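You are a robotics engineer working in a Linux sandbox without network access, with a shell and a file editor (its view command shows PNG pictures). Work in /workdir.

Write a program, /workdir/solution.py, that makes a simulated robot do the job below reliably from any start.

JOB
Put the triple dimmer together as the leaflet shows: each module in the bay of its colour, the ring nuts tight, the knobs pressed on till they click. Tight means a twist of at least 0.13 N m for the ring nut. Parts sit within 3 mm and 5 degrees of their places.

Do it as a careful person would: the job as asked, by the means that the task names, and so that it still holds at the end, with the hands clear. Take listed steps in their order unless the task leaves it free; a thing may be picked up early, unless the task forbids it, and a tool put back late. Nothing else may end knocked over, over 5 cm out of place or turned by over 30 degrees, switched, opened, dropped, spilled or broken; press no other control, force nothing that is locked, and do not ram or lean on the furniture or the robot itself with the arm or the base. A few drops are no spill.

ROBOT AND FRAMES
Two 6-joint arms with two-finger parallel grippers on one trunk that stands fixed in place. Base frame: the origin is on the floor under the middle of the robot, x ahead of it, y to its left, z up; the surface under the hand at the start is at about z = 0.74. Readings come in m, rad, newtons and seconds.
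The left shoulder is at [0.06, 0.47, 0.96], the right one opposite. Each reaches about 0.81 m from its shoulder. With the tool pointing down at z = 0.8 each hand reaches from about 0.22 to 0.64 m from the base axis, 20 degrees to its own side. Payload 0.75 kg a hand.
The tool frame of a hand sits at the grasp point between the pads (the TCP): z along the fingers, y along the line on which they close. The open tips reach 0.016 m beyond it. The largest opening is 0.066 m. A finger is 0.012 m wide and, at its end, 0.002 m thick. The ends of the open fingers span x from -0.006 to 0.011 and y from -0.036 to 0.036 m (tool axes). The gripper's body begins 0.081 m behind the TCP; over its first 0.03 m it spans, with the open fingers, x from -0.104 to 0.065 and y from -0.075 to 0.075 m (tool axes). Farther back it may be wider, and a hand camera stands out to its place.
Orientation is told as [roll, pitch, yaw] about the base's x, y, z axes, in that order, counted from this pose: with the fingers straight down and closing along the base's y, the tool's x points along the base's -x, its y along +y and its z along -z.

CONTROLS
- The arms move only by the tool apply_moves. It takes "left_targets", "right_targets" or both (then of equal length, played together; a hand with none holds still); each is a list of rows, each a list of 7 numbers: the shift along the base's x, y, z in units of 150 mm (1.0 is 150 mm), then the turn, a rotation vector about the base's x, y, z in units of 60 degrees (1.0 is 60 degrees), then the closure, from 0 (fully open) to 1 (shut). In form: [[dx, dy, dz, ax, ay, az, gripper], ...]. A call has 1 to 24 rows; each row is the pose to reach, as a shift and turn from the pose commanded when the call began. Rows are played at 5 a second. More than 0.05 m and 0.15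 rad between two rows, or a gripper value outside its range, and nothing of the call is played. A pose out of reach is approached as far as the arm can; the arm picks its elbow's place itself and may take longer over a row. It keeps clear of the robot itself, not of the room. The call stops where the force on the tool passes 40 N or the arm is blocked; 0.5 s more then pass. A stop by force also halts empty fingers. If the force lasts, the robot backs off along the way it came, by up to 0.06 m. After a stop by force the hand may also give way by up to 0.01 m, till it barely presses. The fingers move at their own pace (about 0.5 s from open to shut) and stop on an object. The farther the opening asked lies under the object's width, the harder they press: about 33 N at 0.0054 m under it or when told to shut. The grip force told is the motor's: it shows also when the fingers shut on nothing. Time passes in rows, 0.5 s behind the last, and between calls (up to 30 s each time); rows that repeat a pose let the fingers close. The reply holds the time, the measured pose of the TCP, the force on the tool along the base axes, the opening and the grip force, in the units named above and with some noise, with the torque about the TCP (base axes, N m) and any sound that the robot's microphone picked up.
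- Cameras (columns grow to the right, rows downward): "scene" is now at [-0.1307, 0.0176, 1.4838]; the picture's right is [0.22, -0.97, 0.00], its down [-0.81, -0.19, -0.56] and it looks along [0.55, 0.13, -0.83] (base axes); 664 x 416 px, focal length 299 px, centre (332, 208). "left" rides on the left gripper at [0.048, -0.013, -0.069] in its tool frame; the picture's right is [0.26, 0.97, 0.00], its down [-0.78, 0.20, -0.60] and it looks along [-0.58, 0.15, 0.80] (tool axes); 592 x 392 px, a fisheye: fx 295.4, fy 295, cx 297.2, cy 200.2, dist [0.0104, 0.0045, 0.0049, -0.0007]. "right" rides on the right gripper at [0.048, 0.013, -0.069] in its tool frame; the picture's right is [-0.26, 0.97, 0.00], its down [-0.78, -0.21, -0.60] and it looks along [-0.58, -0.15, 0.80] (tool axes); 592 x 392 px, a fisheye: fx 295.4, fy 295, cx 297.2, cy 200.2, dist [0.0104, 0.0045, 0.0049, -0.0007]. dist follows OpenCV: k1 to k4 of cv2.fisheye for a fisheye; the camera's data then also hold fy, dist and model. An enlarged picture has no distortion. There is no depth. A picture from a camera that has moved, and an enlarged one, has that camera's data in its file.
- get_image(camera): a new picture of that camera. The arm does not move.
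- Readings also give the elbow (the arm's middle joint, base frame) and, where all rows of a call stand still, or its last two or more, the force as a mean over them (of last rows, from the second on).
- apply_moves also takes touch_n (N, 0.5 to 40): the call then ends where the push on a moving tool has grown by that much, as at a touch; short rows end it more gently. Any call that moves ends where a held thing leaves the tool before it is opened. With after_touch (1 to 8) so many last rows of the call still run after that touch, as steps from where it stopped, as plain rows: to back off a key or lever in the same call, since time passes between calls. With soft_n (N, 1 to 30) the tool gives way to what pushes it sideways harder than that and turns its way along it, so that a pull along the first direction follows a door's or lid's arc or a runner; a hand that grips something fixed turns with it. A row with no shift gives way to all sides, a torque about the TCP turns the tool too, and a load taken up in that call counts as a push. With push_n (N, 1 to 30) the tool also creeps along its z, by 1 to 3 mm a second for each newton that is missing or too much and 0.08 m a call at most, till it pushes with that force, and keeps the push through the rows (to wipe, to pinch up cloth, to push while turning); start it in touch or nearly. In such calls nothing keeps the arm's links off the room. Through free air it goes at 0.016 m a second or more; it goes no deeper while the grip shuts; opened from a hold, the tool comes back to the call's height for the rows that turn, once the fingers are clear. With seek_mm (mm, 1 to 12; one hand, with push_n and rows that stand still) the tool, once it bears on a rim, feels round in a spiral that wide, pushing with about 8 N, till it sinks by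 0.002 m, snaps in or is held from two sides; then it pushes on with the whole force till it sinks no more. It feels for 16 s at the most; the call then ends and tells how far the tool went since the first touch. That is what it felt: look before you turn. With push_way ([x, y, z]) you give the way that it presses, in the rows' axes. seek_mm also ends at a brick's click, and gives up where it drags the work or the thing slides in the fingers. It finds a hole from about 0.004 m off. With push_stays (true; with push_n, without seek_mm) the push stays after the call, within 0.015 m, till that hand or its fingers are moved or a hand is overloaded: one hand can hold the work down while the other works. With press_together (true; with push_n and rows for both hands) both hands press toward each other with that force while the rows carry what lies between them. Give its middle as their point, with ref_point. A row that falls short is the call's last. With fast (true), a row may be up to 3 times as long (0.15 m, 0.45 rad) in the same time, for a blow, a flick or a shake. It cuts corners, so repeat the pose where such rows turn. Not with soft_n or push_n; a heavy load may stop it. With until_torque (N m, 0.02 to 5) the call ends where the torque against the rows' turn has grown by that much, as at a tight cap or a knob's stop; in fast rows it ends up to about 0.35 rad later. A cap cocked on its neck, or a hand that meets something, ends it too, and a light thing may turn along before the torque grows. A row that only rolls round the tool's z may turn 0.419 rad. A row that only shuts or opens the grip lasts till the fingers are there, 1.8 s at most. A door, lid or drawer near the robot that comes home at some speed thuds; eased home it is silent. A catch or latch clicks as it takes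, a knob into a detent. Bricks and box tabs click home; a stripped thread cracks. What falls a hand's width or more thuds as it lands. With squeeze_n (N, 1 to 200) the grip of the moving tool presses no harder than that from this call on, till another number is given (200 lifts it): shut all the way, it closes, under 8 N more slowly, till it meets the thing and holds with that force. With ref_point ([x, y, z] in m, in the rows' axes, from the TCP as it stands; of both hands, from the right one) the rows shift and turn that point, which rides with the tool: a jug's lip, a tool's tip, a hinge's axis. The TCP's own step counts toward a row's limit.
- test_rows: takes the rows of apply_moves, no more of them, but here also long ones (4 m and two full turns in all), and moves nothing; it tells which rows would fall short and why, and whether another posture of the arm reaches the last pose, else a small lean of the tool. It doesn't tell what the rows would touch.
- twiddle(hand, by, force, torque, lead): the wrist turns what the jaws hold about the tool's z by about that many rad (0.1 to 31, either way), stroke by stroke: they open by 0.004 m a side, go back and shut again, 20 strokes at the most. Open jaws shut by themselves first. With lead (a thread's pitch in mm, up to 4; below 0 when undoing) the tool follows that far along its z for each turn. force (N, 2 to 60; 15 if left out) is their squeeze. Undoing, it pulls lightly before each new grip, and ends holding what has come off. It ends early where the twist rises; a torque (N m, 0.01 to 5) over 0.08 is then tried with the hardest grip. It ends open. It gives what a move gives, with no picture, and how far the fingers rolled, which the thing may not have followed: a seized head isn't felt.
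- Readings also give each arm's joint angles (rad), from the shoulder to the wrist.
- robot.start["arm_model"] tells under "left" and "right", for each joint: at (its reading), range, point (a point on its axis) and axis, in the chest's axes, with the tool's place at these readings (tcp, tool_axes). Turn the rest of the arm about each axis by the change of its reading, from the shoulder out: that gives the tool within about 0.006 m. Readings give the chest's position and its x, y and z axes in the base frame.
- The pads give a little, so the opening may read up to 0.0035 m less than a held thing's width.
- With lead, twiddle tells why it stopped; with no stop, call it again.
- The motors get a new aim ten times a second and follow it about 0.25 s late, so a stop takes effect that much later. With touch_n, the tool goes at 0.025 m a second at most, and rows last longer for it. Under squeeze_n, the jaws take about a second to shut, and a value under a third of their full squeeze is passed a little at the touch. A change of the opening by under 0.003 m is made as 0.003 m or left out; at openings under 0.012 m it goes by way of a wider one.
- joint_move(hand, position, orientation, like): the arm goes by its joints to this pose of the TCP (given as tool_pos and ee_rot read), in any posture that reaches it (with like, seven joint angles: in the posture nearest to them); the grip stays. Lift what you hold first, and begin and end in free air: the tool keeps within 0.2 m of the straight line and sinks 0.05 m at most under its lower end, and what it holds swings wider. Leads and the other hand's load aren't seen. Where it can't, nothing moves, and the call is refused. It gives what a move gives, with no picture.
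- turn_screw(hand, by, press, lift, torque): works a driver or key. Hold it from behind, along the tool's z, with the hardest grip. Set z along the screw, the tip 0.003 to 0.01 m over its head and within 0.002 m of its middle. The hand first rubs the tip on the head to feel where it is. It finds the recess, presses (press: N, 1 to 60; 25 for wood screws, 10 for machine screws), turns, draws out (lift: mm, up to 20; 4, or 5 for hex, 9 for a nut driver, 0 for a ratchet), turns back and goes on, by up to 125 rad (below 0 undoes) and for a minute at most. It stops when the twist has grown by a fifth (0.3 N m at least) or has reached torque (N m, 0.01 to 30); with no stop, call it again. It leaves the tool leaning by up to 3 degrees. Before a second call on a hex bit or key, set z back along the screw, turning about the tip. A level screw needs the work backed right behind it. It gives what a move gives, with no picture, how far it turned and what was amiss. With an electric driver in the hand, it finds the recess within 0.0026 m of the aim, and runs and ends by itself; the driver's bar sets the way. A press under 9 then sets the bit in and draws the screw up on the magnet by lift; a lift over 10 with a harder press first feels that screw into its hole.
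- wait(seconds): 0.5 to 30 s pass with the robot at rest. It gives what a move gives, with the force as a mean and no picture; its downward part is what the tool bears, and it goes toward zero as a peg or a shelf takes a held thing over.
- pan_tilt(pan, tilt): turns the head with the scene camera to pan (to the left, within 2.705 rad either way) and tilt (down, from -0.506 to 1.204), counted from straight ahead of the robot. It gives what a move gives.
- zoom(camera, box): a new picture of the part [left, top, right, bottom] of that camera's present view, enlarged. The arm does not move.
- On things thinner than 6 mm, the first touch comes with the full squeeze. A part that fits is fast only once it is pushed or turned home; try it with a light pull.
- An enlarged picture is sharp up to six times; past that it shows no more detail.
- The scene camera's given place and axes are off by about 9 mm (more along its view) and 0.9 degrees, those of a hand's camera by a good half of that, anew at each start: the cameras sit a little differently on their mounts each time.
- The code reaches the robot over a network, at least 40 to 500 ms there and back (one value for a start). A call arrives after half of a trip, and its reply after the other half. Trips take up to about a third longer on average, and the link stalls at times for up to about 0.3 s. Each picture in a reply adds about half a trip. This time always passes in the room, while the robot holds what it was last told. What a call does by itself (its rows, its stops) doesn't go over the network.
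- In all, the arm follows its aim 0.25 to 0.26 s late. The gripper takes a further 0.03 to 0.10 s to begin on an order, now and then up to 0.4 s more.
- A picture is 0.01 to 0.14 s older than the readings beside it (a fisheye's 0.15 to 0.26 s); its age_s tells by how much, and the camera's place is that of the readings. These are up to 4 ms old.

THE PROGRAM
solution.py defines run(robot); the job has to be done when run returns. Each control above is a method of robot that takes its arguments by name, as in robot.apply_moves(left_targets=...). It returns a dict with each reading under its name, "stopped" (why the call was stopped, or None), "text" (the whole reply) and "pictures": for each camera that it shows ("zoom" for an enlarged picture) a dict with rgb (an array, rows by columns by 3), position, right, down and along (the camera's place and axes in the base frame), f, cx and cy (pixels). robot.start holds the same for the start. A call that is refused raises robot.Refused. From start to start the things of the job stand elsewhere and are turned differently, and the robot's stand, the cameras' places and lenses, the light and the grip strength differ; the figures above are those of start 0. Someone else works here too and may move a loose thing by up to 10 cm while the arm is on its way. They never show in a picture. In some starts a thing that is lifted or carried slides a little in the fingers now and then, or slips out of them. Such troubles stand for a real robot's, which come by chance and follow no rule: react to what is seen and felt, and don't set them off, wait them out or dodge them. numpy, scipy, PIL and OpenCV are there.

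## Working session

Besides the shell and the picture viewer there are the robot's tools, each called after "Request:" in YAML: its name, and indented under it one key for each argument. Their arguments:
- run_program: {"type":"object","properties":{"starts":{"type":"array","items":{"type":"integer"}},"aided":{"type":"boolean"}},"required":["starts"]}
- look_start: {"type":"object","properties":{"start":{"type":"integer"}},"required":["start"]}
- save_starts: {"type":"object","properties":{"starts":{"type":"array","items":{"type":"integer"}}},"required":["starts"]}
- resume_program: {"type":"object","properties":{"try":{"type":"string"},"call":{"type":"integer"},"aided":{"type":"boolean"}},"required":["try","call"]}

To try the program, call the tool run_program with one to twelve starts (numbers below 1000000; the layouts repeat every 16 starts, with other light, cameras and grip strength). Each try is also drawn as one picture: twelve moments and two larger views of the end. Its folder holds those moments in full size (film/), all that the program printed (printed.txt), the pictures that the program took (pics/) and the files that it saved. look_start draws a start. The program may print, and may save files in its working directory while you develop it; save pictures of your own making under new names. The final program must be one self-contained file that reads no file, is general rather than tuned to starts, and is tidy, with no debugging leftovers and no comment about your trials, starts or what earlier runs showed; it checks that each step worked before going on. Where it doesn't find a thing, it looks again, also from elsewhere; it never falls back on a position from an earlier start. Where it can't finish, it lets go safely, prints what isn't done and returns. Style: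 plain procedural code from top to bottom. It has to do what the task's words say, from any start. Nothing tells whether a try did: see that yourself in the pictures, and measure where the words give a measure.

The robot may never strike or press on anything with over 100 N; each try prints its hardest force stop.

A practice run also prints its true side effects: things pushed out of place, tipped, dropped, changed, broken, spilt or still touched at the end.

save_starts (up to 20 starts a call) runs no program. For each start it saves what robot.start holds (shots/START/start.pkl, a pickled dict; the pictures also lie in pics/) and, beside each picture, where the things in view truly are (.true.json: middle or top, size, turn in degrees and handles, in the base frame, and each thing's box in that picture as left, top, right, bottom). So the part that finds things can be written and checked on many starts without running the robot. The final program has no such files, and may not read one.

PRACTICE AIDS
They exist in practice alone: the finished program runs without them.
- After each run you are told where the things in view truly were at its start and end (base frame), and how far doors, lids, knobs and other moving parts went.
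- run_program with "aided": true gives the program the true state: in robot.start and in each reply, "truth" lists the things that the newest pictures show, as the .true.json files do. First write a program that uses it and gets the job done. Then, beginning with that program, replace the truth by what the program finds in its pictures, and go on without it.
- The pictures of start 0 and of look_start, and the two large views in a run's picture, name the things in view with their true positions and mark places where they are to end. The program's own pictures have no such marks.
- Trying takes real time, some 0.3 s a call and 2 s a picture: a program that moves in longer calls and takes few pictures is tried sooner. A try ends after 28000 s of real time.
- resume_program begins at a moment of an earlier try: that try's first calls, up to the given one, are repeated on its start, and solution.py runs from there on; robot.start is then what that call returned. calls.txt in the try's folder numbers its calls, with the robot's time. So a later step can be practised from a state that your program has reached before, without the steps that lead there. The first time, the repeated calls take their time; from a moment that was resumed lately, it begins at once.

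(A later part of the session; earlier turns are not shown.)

View /workdir/tmp/m.png

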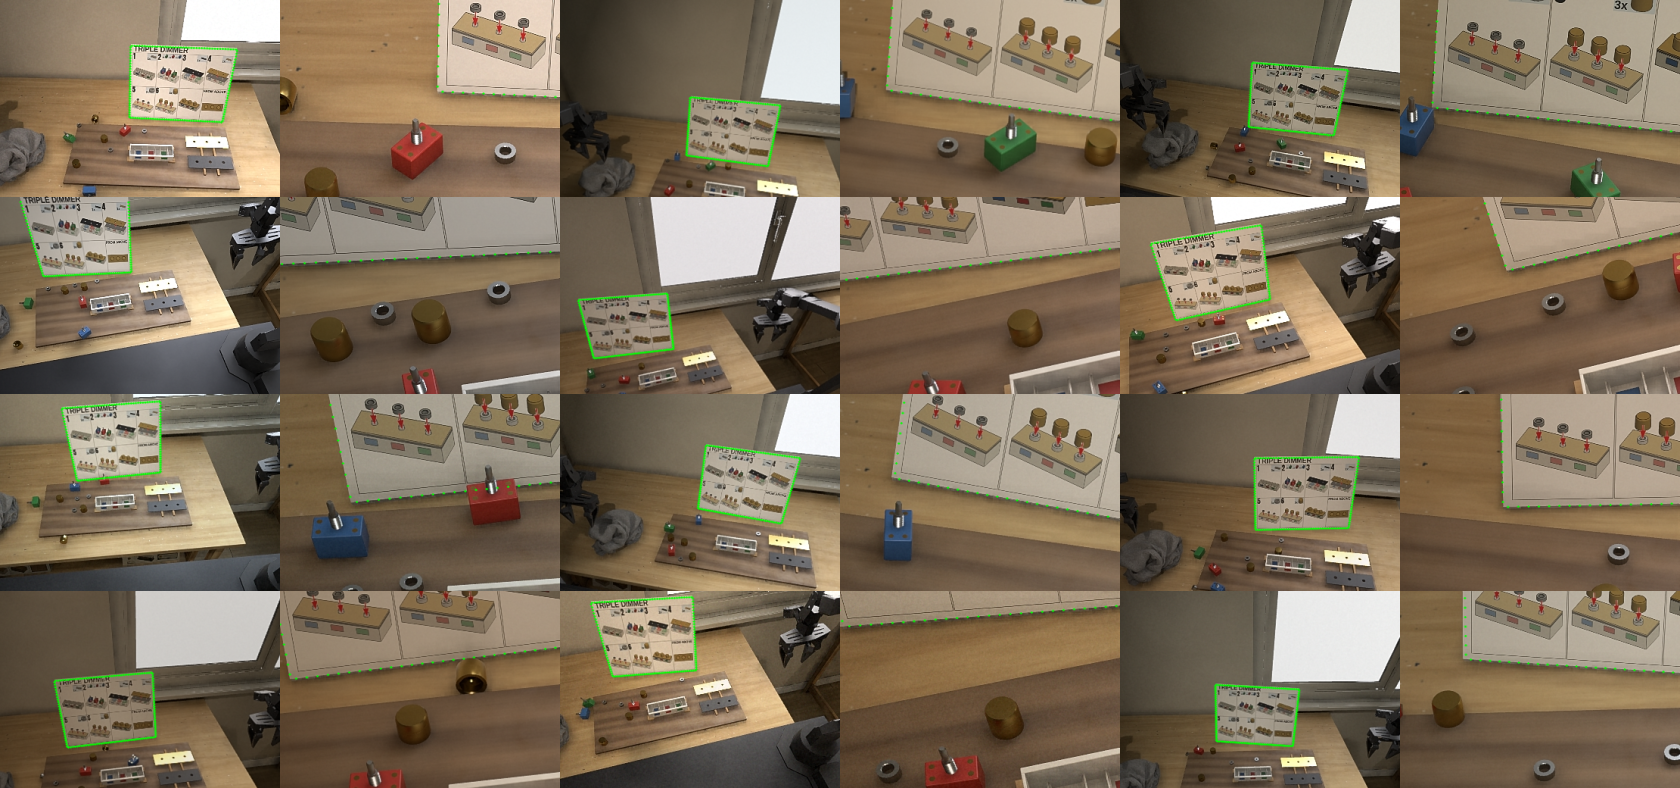

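```bash
cd /workdir; wc -l dev/*.py; cat dev/p0_head.py dev/p1_arm.py
```

```text
    66 dev/dbg.py
    12 dev/e1.py
    32 dev/e2.py
    34 dev/e3.py
    20 dev/e4.py
    17 dev/e5.py
    30 dev/e6.py
    22 dev/e7.py
    30 dev/e8.py
    45 dev/e9.py
    20 dev/kin.py
   831 dev/lib.py
    80 dev/p0_head.py
   215 dev/p1_arm.py
    80 dev/p2_shapes.py
   202 dev/p3_see.py
    91 dev/p4_room.py
    97 dev/p5_setup.py
    47 dev/rb.py
    73 dev/vis0.py
    17 dev/x_common.py
  2061 total
"""Assembles the triple dimmer: modules, shield, face plate, ring nuts, knobs."""
import itertools

import cv2
import numpy as np
from numpy.linalg import inv, norm
from scipy.optimize import least_squares
from scipy.spatial import ConvexHull
from scipy.spatial.transform import Rotation

MM = 0.001
DEG = np.pi / 180
X, Y, Z = np.eye(3)
HANDS = ("left", "right")

state = {}
arms = {}


# ---------------------------------------------------------------- geometry

def turn(vector):
    return Rotation.from_rotvec(np.reshape(vector, (-1, 3))).as_matrix().reshape(*np.shape(vector), 3)


def turn_vector(matrix):
    return Rotation.from_matrix(matrix).as_rotvec()


def frame(rotation=np.eye(3), origin=(0, 0, 0)):
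    rotation, origin = np.asarray(rotation), np.asarray(origin)
    pose = np.zeros(np.broadcast_shapes(rotation.shape[:-2], origin.shape[:-1]) + (4, 4))
    pose[..., :3, :3], pose[..., :3, 3], pose[..., 3, 3] = rotation, origin, 1
    return pose


def shift(x=0.0, y=0.0, z=0.0):
    return frame(origin=(x, y, z))


def spin(axis, angle):
    return frame(turn(np.multiply.outer(angle, axis)))


def twist(six):
    return frame(turn(six[3:]), six[:3])


def untwist(pose):
    return np.r_[pose[:3, 3], turn_vector(pose[:3, :3])]


def carry(pose, points):
    """Points given in a frame (or in each of many frames), in the frame's parent."""
    points = np.asarray(points, float)
    if points.ndim == 1:
        return pose[..., :3, :3] @ points + pose[..., :3, 3]
    return points @ np.swapaxes(pose[..., :3, :3], -1, -2) + pose[..., None, :3, 3]


def unit(vector):
    return vector / (norm(vector, axis=-1, keepdims=True) + 1e-12)


def angle_between(a, b):
    return np.arccos(np.clip(np.sum(unit(a) * unit(b), -1), -1, 1))


def heading(vector):
    return np.arctan2(vector[..., 1], vector[..., 0])


def grid(*axes):
    return np.stack(np.meshgrid(*axes, indexing="ij"), -1).reshape(-1, len(axes))


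def span(half, step):
    return np.arange(-round(half / step), round(half / step) + 1) * step


# ---------------------------------------------------------------- arms

TOOL_DOWN = np.diag([-1.0, 1.0, -1.0])
FLANGE = turn(-90 * DEG * Y) @ TOOL_DOWN
JOINT_LOW = np.array([-1.6, -1.0, 0.62, -1.9, 0.30, -2.95])
JOINT_HIGH = np.array([2.0, 1.15, 2.75, 1.9, 2.12, 2.95])
JOINT_FRICTION = np.array([2.2, 3.1, 7.1, 3.0, 3.2, 2.6]) * 1e-3
JOINT_FRICTION_PER_SAG = np.array([0, 0.59, 0, 0, 0, 0])
JOINT_SOFTNESS = np.array([3.0, 1.0, 1.0, 5.3, 2.5, 5.0])
JOINT_STIFFNESS = 240.0
FULL_OPENING = 66 * MM


def command(name, **arguments):
    reply = getattr(state["robot"], name)(**arguments)
    if "left_tool_pos" in reply:
        state["reading"] = reply
    return reply


def read_pose(hand):
    reading = state["reading"]
    rotation = Rotation.from_euler("xyz", reading[hand + "_ee_rot"]).as_matrix() @ TOOL_DOWN
    return frame(rotation, reading[hand + "_tool_pos"])


def camera_pose(picture):
    axes = np.array([picture["right"], picture["down"], picture["along"]]).T
    return frame(Rotation.from_matrix(axes).as_matrix(), picture["position"])


def set_up_arm(hand, start):
    model = start["arm_model"][hand]
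    points = np.array(model["point"]) + start["chest position"]
    upper = points[3] - points[1]
    arms[hand] = {
        "side": 1 if hand == "left" else -1,
        "signs": np.array([1, 0, 0, 1, 0, 1]) * (np.sign(model["axis"][0][2]) - 1) + 1,
        "shoulder": points[1],
        "lengths": (norm(upper), norm(points[5] - points[3]),
                    norm(np.subtract(model["tcp"], model["point"][5]))),
        "crank": angle_between(upper, Z) - model["at"][1],
        "mount": inv(read_pose(hand)) @ camera_pose(start["pictures"][hand]),
        "errors": np.zeros(18),
        "closure": 0.0,
        "held": None,
    }
    arms[hand]["aim"] = joints_now(hand) + lead(hand, joints_now(hand), 0)


def forward(hand, joints):
    """Tool pose for joint angles, as the robot reckons it."""
    arm = arms[hand]
    upper, fore, tool_length = arm["lengths"]
    q = np.moveaxis(joints * arm["signs"], -1, 0)
    elbow = spin(Z, q[0]) @ spin(Y, q[1] + arm["crank"]) @ shift(z=upper)
    wrist = elbow @ spin(Y, q[2] - 90 * DEG - arm["crank"]) @ shift(x=fore)
    tip = wrist @ spin(X, q[3]) @ spin(Y, q[4]) @ spin(X, q[5]) @ frame(FLANGE, tool_length * X)
    return frame(origin=arm["shoulder"]) @ tip


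def backward(hand, pose):
    """Joint angles (elbow up) for a tool pose, as the robot reckons it."""
    arm = arms[hand]
    upper, fore, tool_length = arm["lengths"]
    wrist = pose[..., :3, 3] - tool_length * pose[..., :3, 2] - arm["shoulder"]
    reach = norm(wrist, axis=-1)
    lift = np.arccos(np.clip((upper**2 + reach**2 - fore**2) / (2 * upper * reach), -1, 1))
    bend = np.arccos(np.clip((reach**2 - upper**2 - fore**2) / (2 * upper * fore), -1, 1))
    q0, q1 = heading(wrist), angle_between(wrist, Z) - lift - arm["crank"]
    q2 = bend + arm["crank"]
    forearm = (spin(Z, q0) @ spin(Y, q1 + q2 - 90 * DEG))[..., :3, :3]
    rest = np.swapaxes(forearm, -1, -2) @ pose[..., :3, :3] @ FLANGE.T
    q3 = np.arctan2(rest[..., 1, 0], -rest[..., 2, 0])
    q4 = np.arccos(np.clip(rest[..., 0, 0], -1, 1))
    q5 = np.arctan2(rest[..., 0, 1], rest[..., 0, 2])
    return np.stack([q0, q1, q2, q3, q4, q5], -1) * arm["signs"]


def true_pose(hand, joints, errors=None):
    """Tool pose corrected for the joints' offsets and for the place of the arm's foot."""
    errors = arms[hand]["errors"] if errors is None else errors
    return twist(errors[6:12]) @ forward(hand, joints + errors[:6])


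def eye_mount(hand, errors=None):
    errors = arms[hand]["errors"] if errors is None else errors
    return arms[hand]["mount"] @ twist(errors[12:])


def joints_for(hand, pose):
    errors = arms[hand]["errors"]
    return backward(hand, inv(twist(errors[6:12])) @ pose) - errors[:6]


def joint_margin(joints):
    return np.minimum(joints - JOINT_LOW, JOINT_HIGH - joints).min(-1)


def joints_now(hand):
    return backward(hand, read_pose(hand))


def tool_now(hand):
    return true_pose(hand, joints_now(hand))


def opening(hand):
    return state["reading"][hand + "_grip_width"]


def slopes(function, joints):
    """Change of a function of the joint angles with each joint."""
    joints = joints[..., None, :]
    return (function(joints + 1e-6 * np.eye(6)) - function(joints)) / 1e-6


def lead(hand, joints, ways):
    """How far the aim must lie beyond the joints to carry the arm's weight and move them these ways."""
    upper, _, tool_length = arms[hand]["lengths"]

    def energy(q):
        tool = forward(hand, q)
        elbow = upper * np.cos(q[..., 1] + arms[hand]["crank"])
        wrist = tool[..., 2, 3] - tool_length * tool[..., 2, 2]
        return 0.0193 * elbow + 0.0296 * wrist + 0.00165 * tool[..., 2, 2]

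    sag = JOINT_SOFTNESS * slopes(energy, joints)
    return sag + ways * (JOINT_FRICTION + JOINT_FRICTION_PER_SAG * np.abs(sag))


def pushing(hand, joints, force):
    """The aim with which the arm, standing at these joint angles, pushes with a force."""
    pose = true_pose(hand, joints)
    ahead = joints_for(hand, shift(*unit(force) * MM) @ pose) - joints_for(hand, pose)
    torques = slopes(lambda q: true_pose(hand, q)[..., :3, 3] @ force, joints)
    return joints + lead(hand, joints, np.clip(ahead / 3e-4, -1, 1)) + JOINT_SOFTNESS * torques / JOINT_STIFFNESS


def subdivide(hand, path, stride, swing):
    """Joint waypoints after the first, so close that the tool shifts and turns no more than given."""
    poses = forward(hand, path)
    turns = turn_vector(poses[1:, :3, :3] @ np.swapaxes(poses[:-1, :3, :3], 1, 2))
    sizes = np.maximum(norm(np.diff(poses[:, :3, 3], axis=0), axis=1) / stride, norm(turns, axis=1) / swing)
    steps = np.abs(np.diff(path, axis=0))
    sizes = np.where(steps[:, :5].max(1) < 1e-9, steps[:, 5] / 0.41, sizes)
    return np.vstack([np.linspace(a, b, int(size) + 2)[1:] for a, b, size in zip(path, path[1:], sizes)])


def send(hand, aims, **options):
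    """Plays joint aims as rows, and keeps track of the aim that the robot is left with."""
    arm = arms[hand]
    aims = subdivide(hand, np.vstack([arm["aim"], aims]), 0.047, 0.143)
    for batch in np.array_split(aims, (len(aims) + 23) // 24):
        origin, poses = forward(hand, arm["aim"]), forward(hand, batch)
        rows = np.c_[(poses[:, :3, 3] - origin[:3, 3]) / 0.15,
                     turn_vector(poses[:, :3, :3] @ origin[:3, :3].T) / (60 * DEG),
                     np.full(len(batch), arm["closure"])]
        reply = command("apply_moves", **{hand + "_targets": rows.tolist()}, **options)
        if reply["stopped"]:
            arm["aim"] = joints_now(hand) + lead(hand, joints_now(hand), 0)
            break
        arm["aim"] = batch[-1]
    return reply


def follow(hand, path, stride=0.035, swing=0.11, free=True, **options):
    """Runs along joint waypoints. A move through free air also shows where the aim really lies."""
    start = joints_now(hand)
    path = np.vstack([start, path])
    distinct = np.abs(np.diff(path, axis=0)).max(1) > 1e-5
    path = subdivide(hand, path[np.r_[True, distinct[:-1], distinct[-1] or not distinct.any()]], stride, swing)
    ways = np.clip(np.diff(np.vstack([start, path]), axis=0) / 3e-4, -1, 1)
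    aims = path + lead(hand, path, ways)
    settling = 3 if np.abs(path[-1] - np.vstack([start, path])[-2]).max() > 0.025 else 1
    reply = send(hand, [*aims, *[aims[-1]] * settling], **options)
    if free:
        joints, aim = joints_now(hand), arms[hand]["aim"]
        sliding = (np.abs(ways[-1]) == 1) & (np.abs(joints - start) > 0.003)
        low, high = (joints + lead(hand, joints, np.where(sliding, ways[-1], way)) for way in (-1, 1))
        miss = np.clip(aim, low, high) - aim
        arms[hand]["aim"] = aim + miss - 0.5 * np.clip(miss, -0.005, 0.005)
    return reply


def anchor(hand):
    """Sets the aim anew by the joints, where it is no longer known. The hand must be in free air."""
    joints = joints_now(hand)
    aim = joints + lead(hand, joints, 0)
    pose = forward(hand, aim)
    like = np.array(state["reading"][hand + "_joint angles"])
    command("joint_move", hand=hand, position=pose[:3, 3].tolist(), like=like.tolist(),
            orientation=Rotation.from_matrix(pose[:3, :3] @ TOOL_DOWN).as_euler("xyz").tolist())
    arms[hand]["aim"] = aim


def between(start, goal, count):
    """Poses along the straight way from start to goal, both included."""
    share = np.linspace(0, 1, count)[:, None]
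    rotation = turn(share * turn_vector(goal[:3, :3] @ start[:3, :3].T)) @ start[:3, :3]
    return frame(rotation, start[:3, 3] + share * (goal[:3, 3] - start[:3, 3]))


def glide(hand, goal, stride=0.012, **options):
    """Moves the tool straight to a pose."""
    start = tool_now(hand)
    count = 2 + int(norm(goal[:3, 3] - start[:3, 3]) / stride)
    return follow(hand, joints_for(hand, between(start, goal, count)[1:]), stride * 1.2, **options)


def set_jaws(hand, width, **options):
    arms[hand]["closure"] = float(np.clip(1 - width / FULL_OPENING, 0, 1))
    return send(hand, [arms[hand]["aim"]] * 2, **options)
```

```bash
cd /workdir; cat dev/p2_shapes.py dev/p3_see.py
```

```text
# ---------------------------------------------------------------- shapes (sizes in mm)

BOARD_TOP, BOARD_THICKNESS = 0.752, 12 * MM
TABLE_TOP = BOARD_TOP - BOARD_THICKNESS
BAY_PITCH = 50


def line(a, b, step=3, weight=1.0):
    """Samples of an edge: place, direction and how surely the edge shows."""
    a, b = np.array(a, float), np.array(b, float)
    count = max(2, int(norm(b - a) / step))
    places = a + np.outer((np.arange(count) + 0.5) / count, b - a)
    return np.c_[places * MM, np.tile([*unit(b - a), weight], (count, 1))]


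def outline(corners, step=3, weight=1.0):
    return np.vstack([line(a, b, step, weight) for a, b in zip(corners, np.roll(corners, -1, 0))])


def rectangle(x, y, z, middle=(0, 0)):
    return np.array([(-x, -y, z), (-x, y, z), (x, y, z), (x, -y, z)]) + (*middle, 0)


def ring(radius, z, count=32, middle=(0, 0)):
    angles = np.arange(count) * 2 * np.pi / count
    return np.c_[radius * np.cos(angles), radius * np.sin(angles), np.full(count, z)] + (*middle, 0)


def circle(radius, z, count=32, middle=(0, 0), weight=1.0):
    return np.c_[ring(radius, z, count, middle) * MM, np.cross(Z, ring(1, 0, count)), np.full(count, weight)]


def solid(*corners):
    """The planes that bound a convex body."""
    return np.unique(np.round(ConvexHull(np.vstack(corners) * MM).equations, 7), axis=0)


def block(x, y, low, high, middle=(0, 0)):
    return solid(rectangle(x, y, low, middle), rectangle(x, y, high, middle))


def shape(edges, solids=(), cones=()):
    """Sharp edges, convex bodies that hide edges, and cones (radius, z, radius, z, weight) about z."""
    solids = [*solids, *(solid(ring(r0, z0, 24), ring(r1, z1, 24)) for r0, z0, r1, z1, _ in cones)]
    return {"edges": np.vstack(edges), "solids": solids, "cones": cones}


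BAYS = np.array([-1, 0, 1]) * BAY_PITCH
HOUSING = shape(
    [outline(rectangle(29, 84, 29)), outline(rectangle(22.8, 81.3, 29)),
     *(outline(rectangle(16, 10, 3, (0, y)), 2) for y in BAYS),
     *(line((x, -60, 0), (x, 60, 0), 4, 0.5) for x in (-29, 29)),
     *(line((x, y, 10), (x, y, 29), 3, 0.5) for x, y, _ in rectangle(29, 84, 0))],
    [block(29, 84, 0, 3), *(block(3.1, 84, 0, 29, (x, 0)) for x in (-25.9, 25.9)),
     *(block(29, 1.35, 0, 29, (0, y)) for y in (-82.65, 82.65)),
     *(block(23, 2, 0, 12.5, (0, y + side)) for y in BAYS for side in (-15.7, 15.7))])

MODULE = shape(
    [outline(rectangle(21.9, 12.9, 25.7), 2), outline(rectangle(21.8, 12.8, 0.3), 2, 0.7),
     *(line((x, y, 1), (x, y, 25), 2, 0.7) for x, y, _ in rectangle(21.8, 12.8, 0)),
     *(circle(2.6, 26, 12, (x, y)) for x, y, _ in rectangle(16.15, 6.55, 0)),
     circle(5, 26, 16, weight=0.7), circle(2.1, 53.2, 12, weight=0.7)],
    [block(21.8, 12.8, 0.3, 25.7)], [(5, 26, 5, 36.8, 1), (3, 38, 3, 51, 1)])
KNOB = shape([circle(14.9, 0, 40), circle(11.3, 0, 32), circle(13.05, 24, 40)],
             cones=[(14.9, 0, 14.65, 21.3, 1), (14.65, 21.3, 13.05, 24, 0.3)])
NUT = shape([circle(radius, z, count) for radius, count in ((9.85, 32), (5.9, 20)) for z in (0, 8)],
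            cones=[(9.85, 0, 9.85, 8, 0.5)])
PLATE = shape([outline(rectangle(29, 84, 3)), outline(rectangle(29, 84, 0), 6, 0.3),
               *(circle(5.8, 3, 20, (0, y)) for y in BAYS)], [block(29, 84, 0, 3)])

LEAFLET_LEAN = spin(Y, -63 * DEG)
LEAFLET_CORNERS = carry(LEAFLET_LEAN, rectangle(148.5, 210, 0, (148.5, 0)))
LEAFLET = shape([outline(LEAFLET_CORNERS, 10)])

FINGER = np.array([(-1.6, 0, 16), (8.3, 0, 16), (-1.6, 2, 16), (8.3, 2, 16),
                   (-14.4, 3.6, -20), (15.6, 3.6, -20), (-14.4, 17.8, -20), (15.6, 17.8, -20),
                   (-25, 7, -55), (25, 7, -55), (-25, 33, -55), (25, 33, -55)])
FINGER_SOLIDS = {side: solid(FINGER * (1, side, 1)) for side in (-1, 1)}


# ---------------------------------------------------------------- pictures

# From red, green and blue to brightness and two colour balances, which shadows change less.
TONES = np.float32([[0.3, 1.5, 0], [0.5, -1.5, 1.5], [0.2, 0, -1.5]])


def project(picture, points):
    """Pixels of points given in the base frame."""
    x, y, z = np.moveaxis(carry(inv(picture["pose"]), points), -1, 0)
    if picture.get("model") == "fisheye":
        radius = np.hypot(x, y) + 1e-9
        angle = np.arctan2(radius, z)
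        scale = angle * np.polyval([*picture["dist"][::-1], 1], angle**2) / radius
    else:
        scale = 1 / np.maximum(z, 1e-4)
    return np.stack([picture["cx"] + picture["f"] * x * scale,
                     picture["cy"] + picture.get("fy", picture["f"]) * y * scale], -1) - 0.5


def onto_level(picture, pixels, z):
    """Where the rays through pixels of an undistorted picture meet a level plane."""
    flat = (np.asarray(pixels) + 0.5 - (picture["cx"], picture["cy"])) / picture["f"]
    rays = np.concatenate([flat, np.ones_like(flat[..., :1])], -1) @ picture["pose"][:3, :3].T
    eye = picture["pose"][:3, 3]
    return eye + rays * (z - eye[2]) / np.minimum(rays[..., 2:], -1e-3)


def within(picture, pixels, margin=4):
    rows, columns = picture["rgb"].shape[:2]
    return np.all((pixels > margin) & (pixels < (columns - margin, rows - margin)), -1)


def sample(image, pixels):
    flat = np.resize(pixels.astype(np.float32), (pixels.size // 2048 + 1, 1024, 2))
    values = cv2.remap(image, flat, None, cv2.INTER_LINEAR, borderMode=cv2.BORDER_REPLICATE)
    return values.reshape(flat.size // 2, -1)[:pixels.size // 2].reshape(*pixels.shape[:-1], -1)


def locate_camera(picture):
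    """Sets the picture's true camera pose, and the fingers that stand in its view."""
    camera = picture["camera"]
    if camera == "scene":
        picture.update(pose=state["scene_fix"] @ camera_pose(picture), screens=[])
        return picture
    tool = true_pose(camera, picture["joints"])
    picture.update(tool=tool, pose=tool @ eye_mount(camera),
                   screens=[(tool @ shift(y=side * picture["opening"] / 2), [planes], -1.0 * MM)
                            for side, planes in FINGER_SOLIDS.items()])
    return picture


def develop(picture, camera):
    picture = dict(picture, camera=camera)
    picture["smooth"] = cv2.GaussianBlur(picture["rgb"].astype(np.float32), (0, 0), 0.7) + 16
    if camera in HANDS:
        picture["joints"] = backward(camera, camera_pose(picture) @ inv(arms[camera]["mount"]))
        picture["opening"] = opening(camera)
    return locate_camera(picture)


def take_picture(camera):
    return develop(command("get_image", camera=camera)["pictures"][camera], camera)


def take_close_up(camera, point, radius):
    """An enlarged picture of a ball about a point."""
    view = dict(state["start"]["pictures"][camera])
    view["pose"] = tool_now(camera) @ eye_mount(camera) if camera in HANDS else state["scene_pose"]
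    size = np.array(view["rgb"].shape[1::-1])
    half = np.clip(view["f"] * radius / norm(point - view["pose"][:3, 3]), 40, size[1] / 2 - 1)
    middle = np.clip(project(view, point), half, size - half)
    box = np.r_[middle - half, middle + half].round().astype(int).tolist()
    return develop(command("zoom", camera=camera, box=box)["pictures"]["zoom"], camera)


# ---------------------------------------------------------------- fitting shapes to pictures

def hidden(points, eye, pose, solids, skin):
    """Which points lie behind convex bodies, thinned by skin, as seen from the eye."""
    points, eye = carry(inv(pose), points), carry(inv(pose), eye)
    result = np.zeros(len(points), bool)
    for planes in solids:
        near = points @ planes[:, :3].T + planes[:, 3] + skin
        rate = eye @ planes[:, :3].T + planes[:, 3] + skin - near
        cut = -near / np.where(np.abs(rate) < 1e-12, 1e-12, rate)
        result |= np.where(rate < 0, cut, 0).max(1).clip(0) < np.where(rate >= 0, cut, 1).min(1).clip(None, 1)
    return result


def seen_edges(picture, model, pose):
    """The edge samples of a model, outlines of its cones included, that the picture can show."""
    eye = picture["pose"][:3, 3]
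    local = carry(inv(pose), eye) / MM
    edges = [model["edges"]]
    for r0, z0, r1, z1, weight in model["cones"]:
        cosine = (r0 + (r1 - r0) * (local[2] - z0) / (z1 - z0)) / (norm(local[:2]) + 1e-9)
        for angle in heading(local) + np.array([-1, 1]) * np.arccos(cosine) if abs(cosine) < 1 else []:
            out = np.array([np.cos(angle), np.sin(angle), 0])
            edges.append(line(r0 * out + z0 * Z, r1 * out + z1 * Z, 2, weight))
    edges = np.vstack(edges)
    points = carry(pose, edges[:, :3])
    shown = within(picture, project(picture, points))
    for screen in [(pose, model["solids"], 0.1 * MM), *picture["screens"]]:
        shown &= ~hidden(points, eye, *screen)
    return edges[shown]


def edge_pixels(picture, edges, pose):
    """Pixels of edge samples and the edges' normals in the picture."""
    pixels = project(picture, carry(pose, edges[:, :3]))
    along = unit(project(picture, carry(pose, edges[:, :3] + 1e-4 * edges[:, 3:6])) - pixels)
    return pixels, along[:, ::-1] * (-1, 1)


def edge_maps(picture, scale):
    """For eight directions, how strongly an edge of that direction shows about each pixel."""
    if ("maps", scale) not in picture:
        small = cv2.resize(picture["smooth"], None, fx=1 / scale, fy=1 / scale, interpolation=cv2.INTER_AREA)
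        tones = np.log(small) @ TONES
        dx, dy = cv2.Sobel(tones, -1, 1, 0) / 4, cv2.Sobel(tones, -1, 0, 1) / 4
        steps = [norm(dx * np.cos(a) + dy * np.sin(a), axis=2) for a in np.arange(8) * np.pi / 8]
        maps = [np.tanh(np.maximum(steps[k] - steps[k - 4] - 0.02, 0) / 0.15) for k in range(8)]
        picture["maps", scale] = np.array([cv2.GaussianBlur(cv2.dilate(m, np.ones((2, 2)), anchor=(0, 0)), (0, 0), 0.7)
                                           for m in maps], np.float32)
    return picture["maps", scale]


def sweep(pictures, model, poses, shifts, cell, keep):
    """Tries each pose at each shift against the pictures' edges, blurred to a cell's size; gives the best few."""
    scales = [max(1, round(cell * it["f"] / norm(poses[0][:3, 3] - it["pose"][:3, 3]))) for it in pictures]
    found = []
    for pose in poses:
        scores, total = np.zeros(len(shifts)), 4
        for picture, scale in zip(pictures, scales):
            maps, edges = edge_maps(picture, scale), seen_edges(picture, model, pose)
            edges = edges[np.linspace(0, len(edges) - 1, min(len(edges), 80)).astype(int)]
            bins = np.round(heading(edge_pixels(picture, edges, pose)[1]) / (np.pi / 8)).astype(int) % 8
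            pixels = project(picture, carry(pose, edges[:, :3]) + shifts[:, None])
            cells = np.clip((pixels + 0.5) / scale - 0.5, 0, np.array(maps.shape[:0:-1]) - 1).astype(int)
            scores += maps[bins, cells[..., 1], cells[..., 0]] * within(picture, pixels) @ edges[:, 6]
            total += edges[:, 6].sum()
        found.append((scores.max() / total, shift(*shifts[scores.argmax()]) @ pose))
    return [pose for _, pose in sorted(found, key=lambda item: -item[0])[:keep]]


def find_edges(picture, pixels, normals, reach):
    """For each pixel, how far along its normal the likeliest edge lies, and how clear it is."""
    steps = np.arange(-reach - 1.5, reach + 1.6, 0.5)
    across, along = normals[:, None, None], normals[:, None, None, ::-1] * (1, -1)
    patch = pixels[:, None, None] + steps[:, None, None] * across + np.array([[-1.5], [0], [1.5]]) * along
    profile = sample(picture["smooth"], patch).mean(2)
    profile = profile / profile.mean(1, keepdims=True) @ TONES
    contrast = norm(profile[:, 4:] - profile[:, :-4], axis=2)
    before, middle, after, steps = contrast[:, :-2], contrast[:, 1:-1], contrast[:, 2:], steps[3:-3]
    merit = (middle >= after) * (middle > before) * np.tanh(middle / 0.2) * np.exp(-(steps / reach) ** 2)
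    at = np.arange(len(pixels)), merit.argmax(1)
    fine = (before - after)[at] / np.minimum((before - 2 * middle + after)[at], -1e-9)
    return steps[at[1]] + np.clip(fine / 4, -0.5, 0.5), np.tanh((middle[at] / 0.1) ** 2) * (merit[at] > 0)


def refine(pictures, model, pose, spread, reaches=(6, 4, 3, 2, 2, 1.5), prior=None):
    """Draws a pose onto the pictures' edges. spread: how far it may shift and turn from the prior."""
    prior = pose if prior is None else prior
    stiffness = np.diag(np.array(spread, float) ** -2)
    nudges = [twist(step) for step in np.eye(6) * 1e-5]
    for reach in reaches:
        rows, misses, clear, weights = [], [], [], []
        for picture in pictures:
            edges = seen_edges(picture, model, pose)
            if len(edges) < 8:
                continue
            pixels, normals = edge_pixels(picture, edges, pose)
            offsets, clarity = find_edges(picture, pixels, normals, reach)
            moved = project(picture, carry(pose @ nudges, edges[:, :3])) - pixels
            rows.append((moved * normals).sum(2).T / 1e-5)
            misses.append(offsets), clear.append(clarity), weights.append(edges[:, 6])
        if not rows:
            return {"pose": pose, "quality": 0.0, "sureness": np.zeros((6, 6))}
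        rows, misses, clear, weights = map(np.concatenate, (rows, misses, clear, weights))
        step, pull = np.zeros(6), stiffness @ untwist(inv(prior) @ pose)
        for _ in range(4):
            trust = clear * weights / (1 + ((misses - rows @ step) / (0.3 * reach)) ** 2)
            sureness = rows.T @ (rows * trust[:, None])
            step = np.linalg.solve(sureness + stiffness, rows.T @ (trust * misses) - pull)
        pose = pose @ twist(step)
    support = clear * weights * np.exp(-((misses - rows @ step) / 1.2) ** 2)
    return {"pose": pose, "quality": support.sum() / (weights.sum() + 4), "sureness": sureness}


def best_fit(pictures, model, poses, spread, **options):
    fits = [refine(pictures, model, pose, spread, **options) for pose in poses]
    return max(fits, key=lambda fit: fit["quality"], default={"pose": None, "quality": 0.0})


def level_shifts(half_x, half_y, step):
    return grid(span(half_x, step), span(half_y, step), [0])


def view_shifts(picture, half, step):
    return level_shifts(half, half, step) @ picture["pose"][:3, :3].T
```

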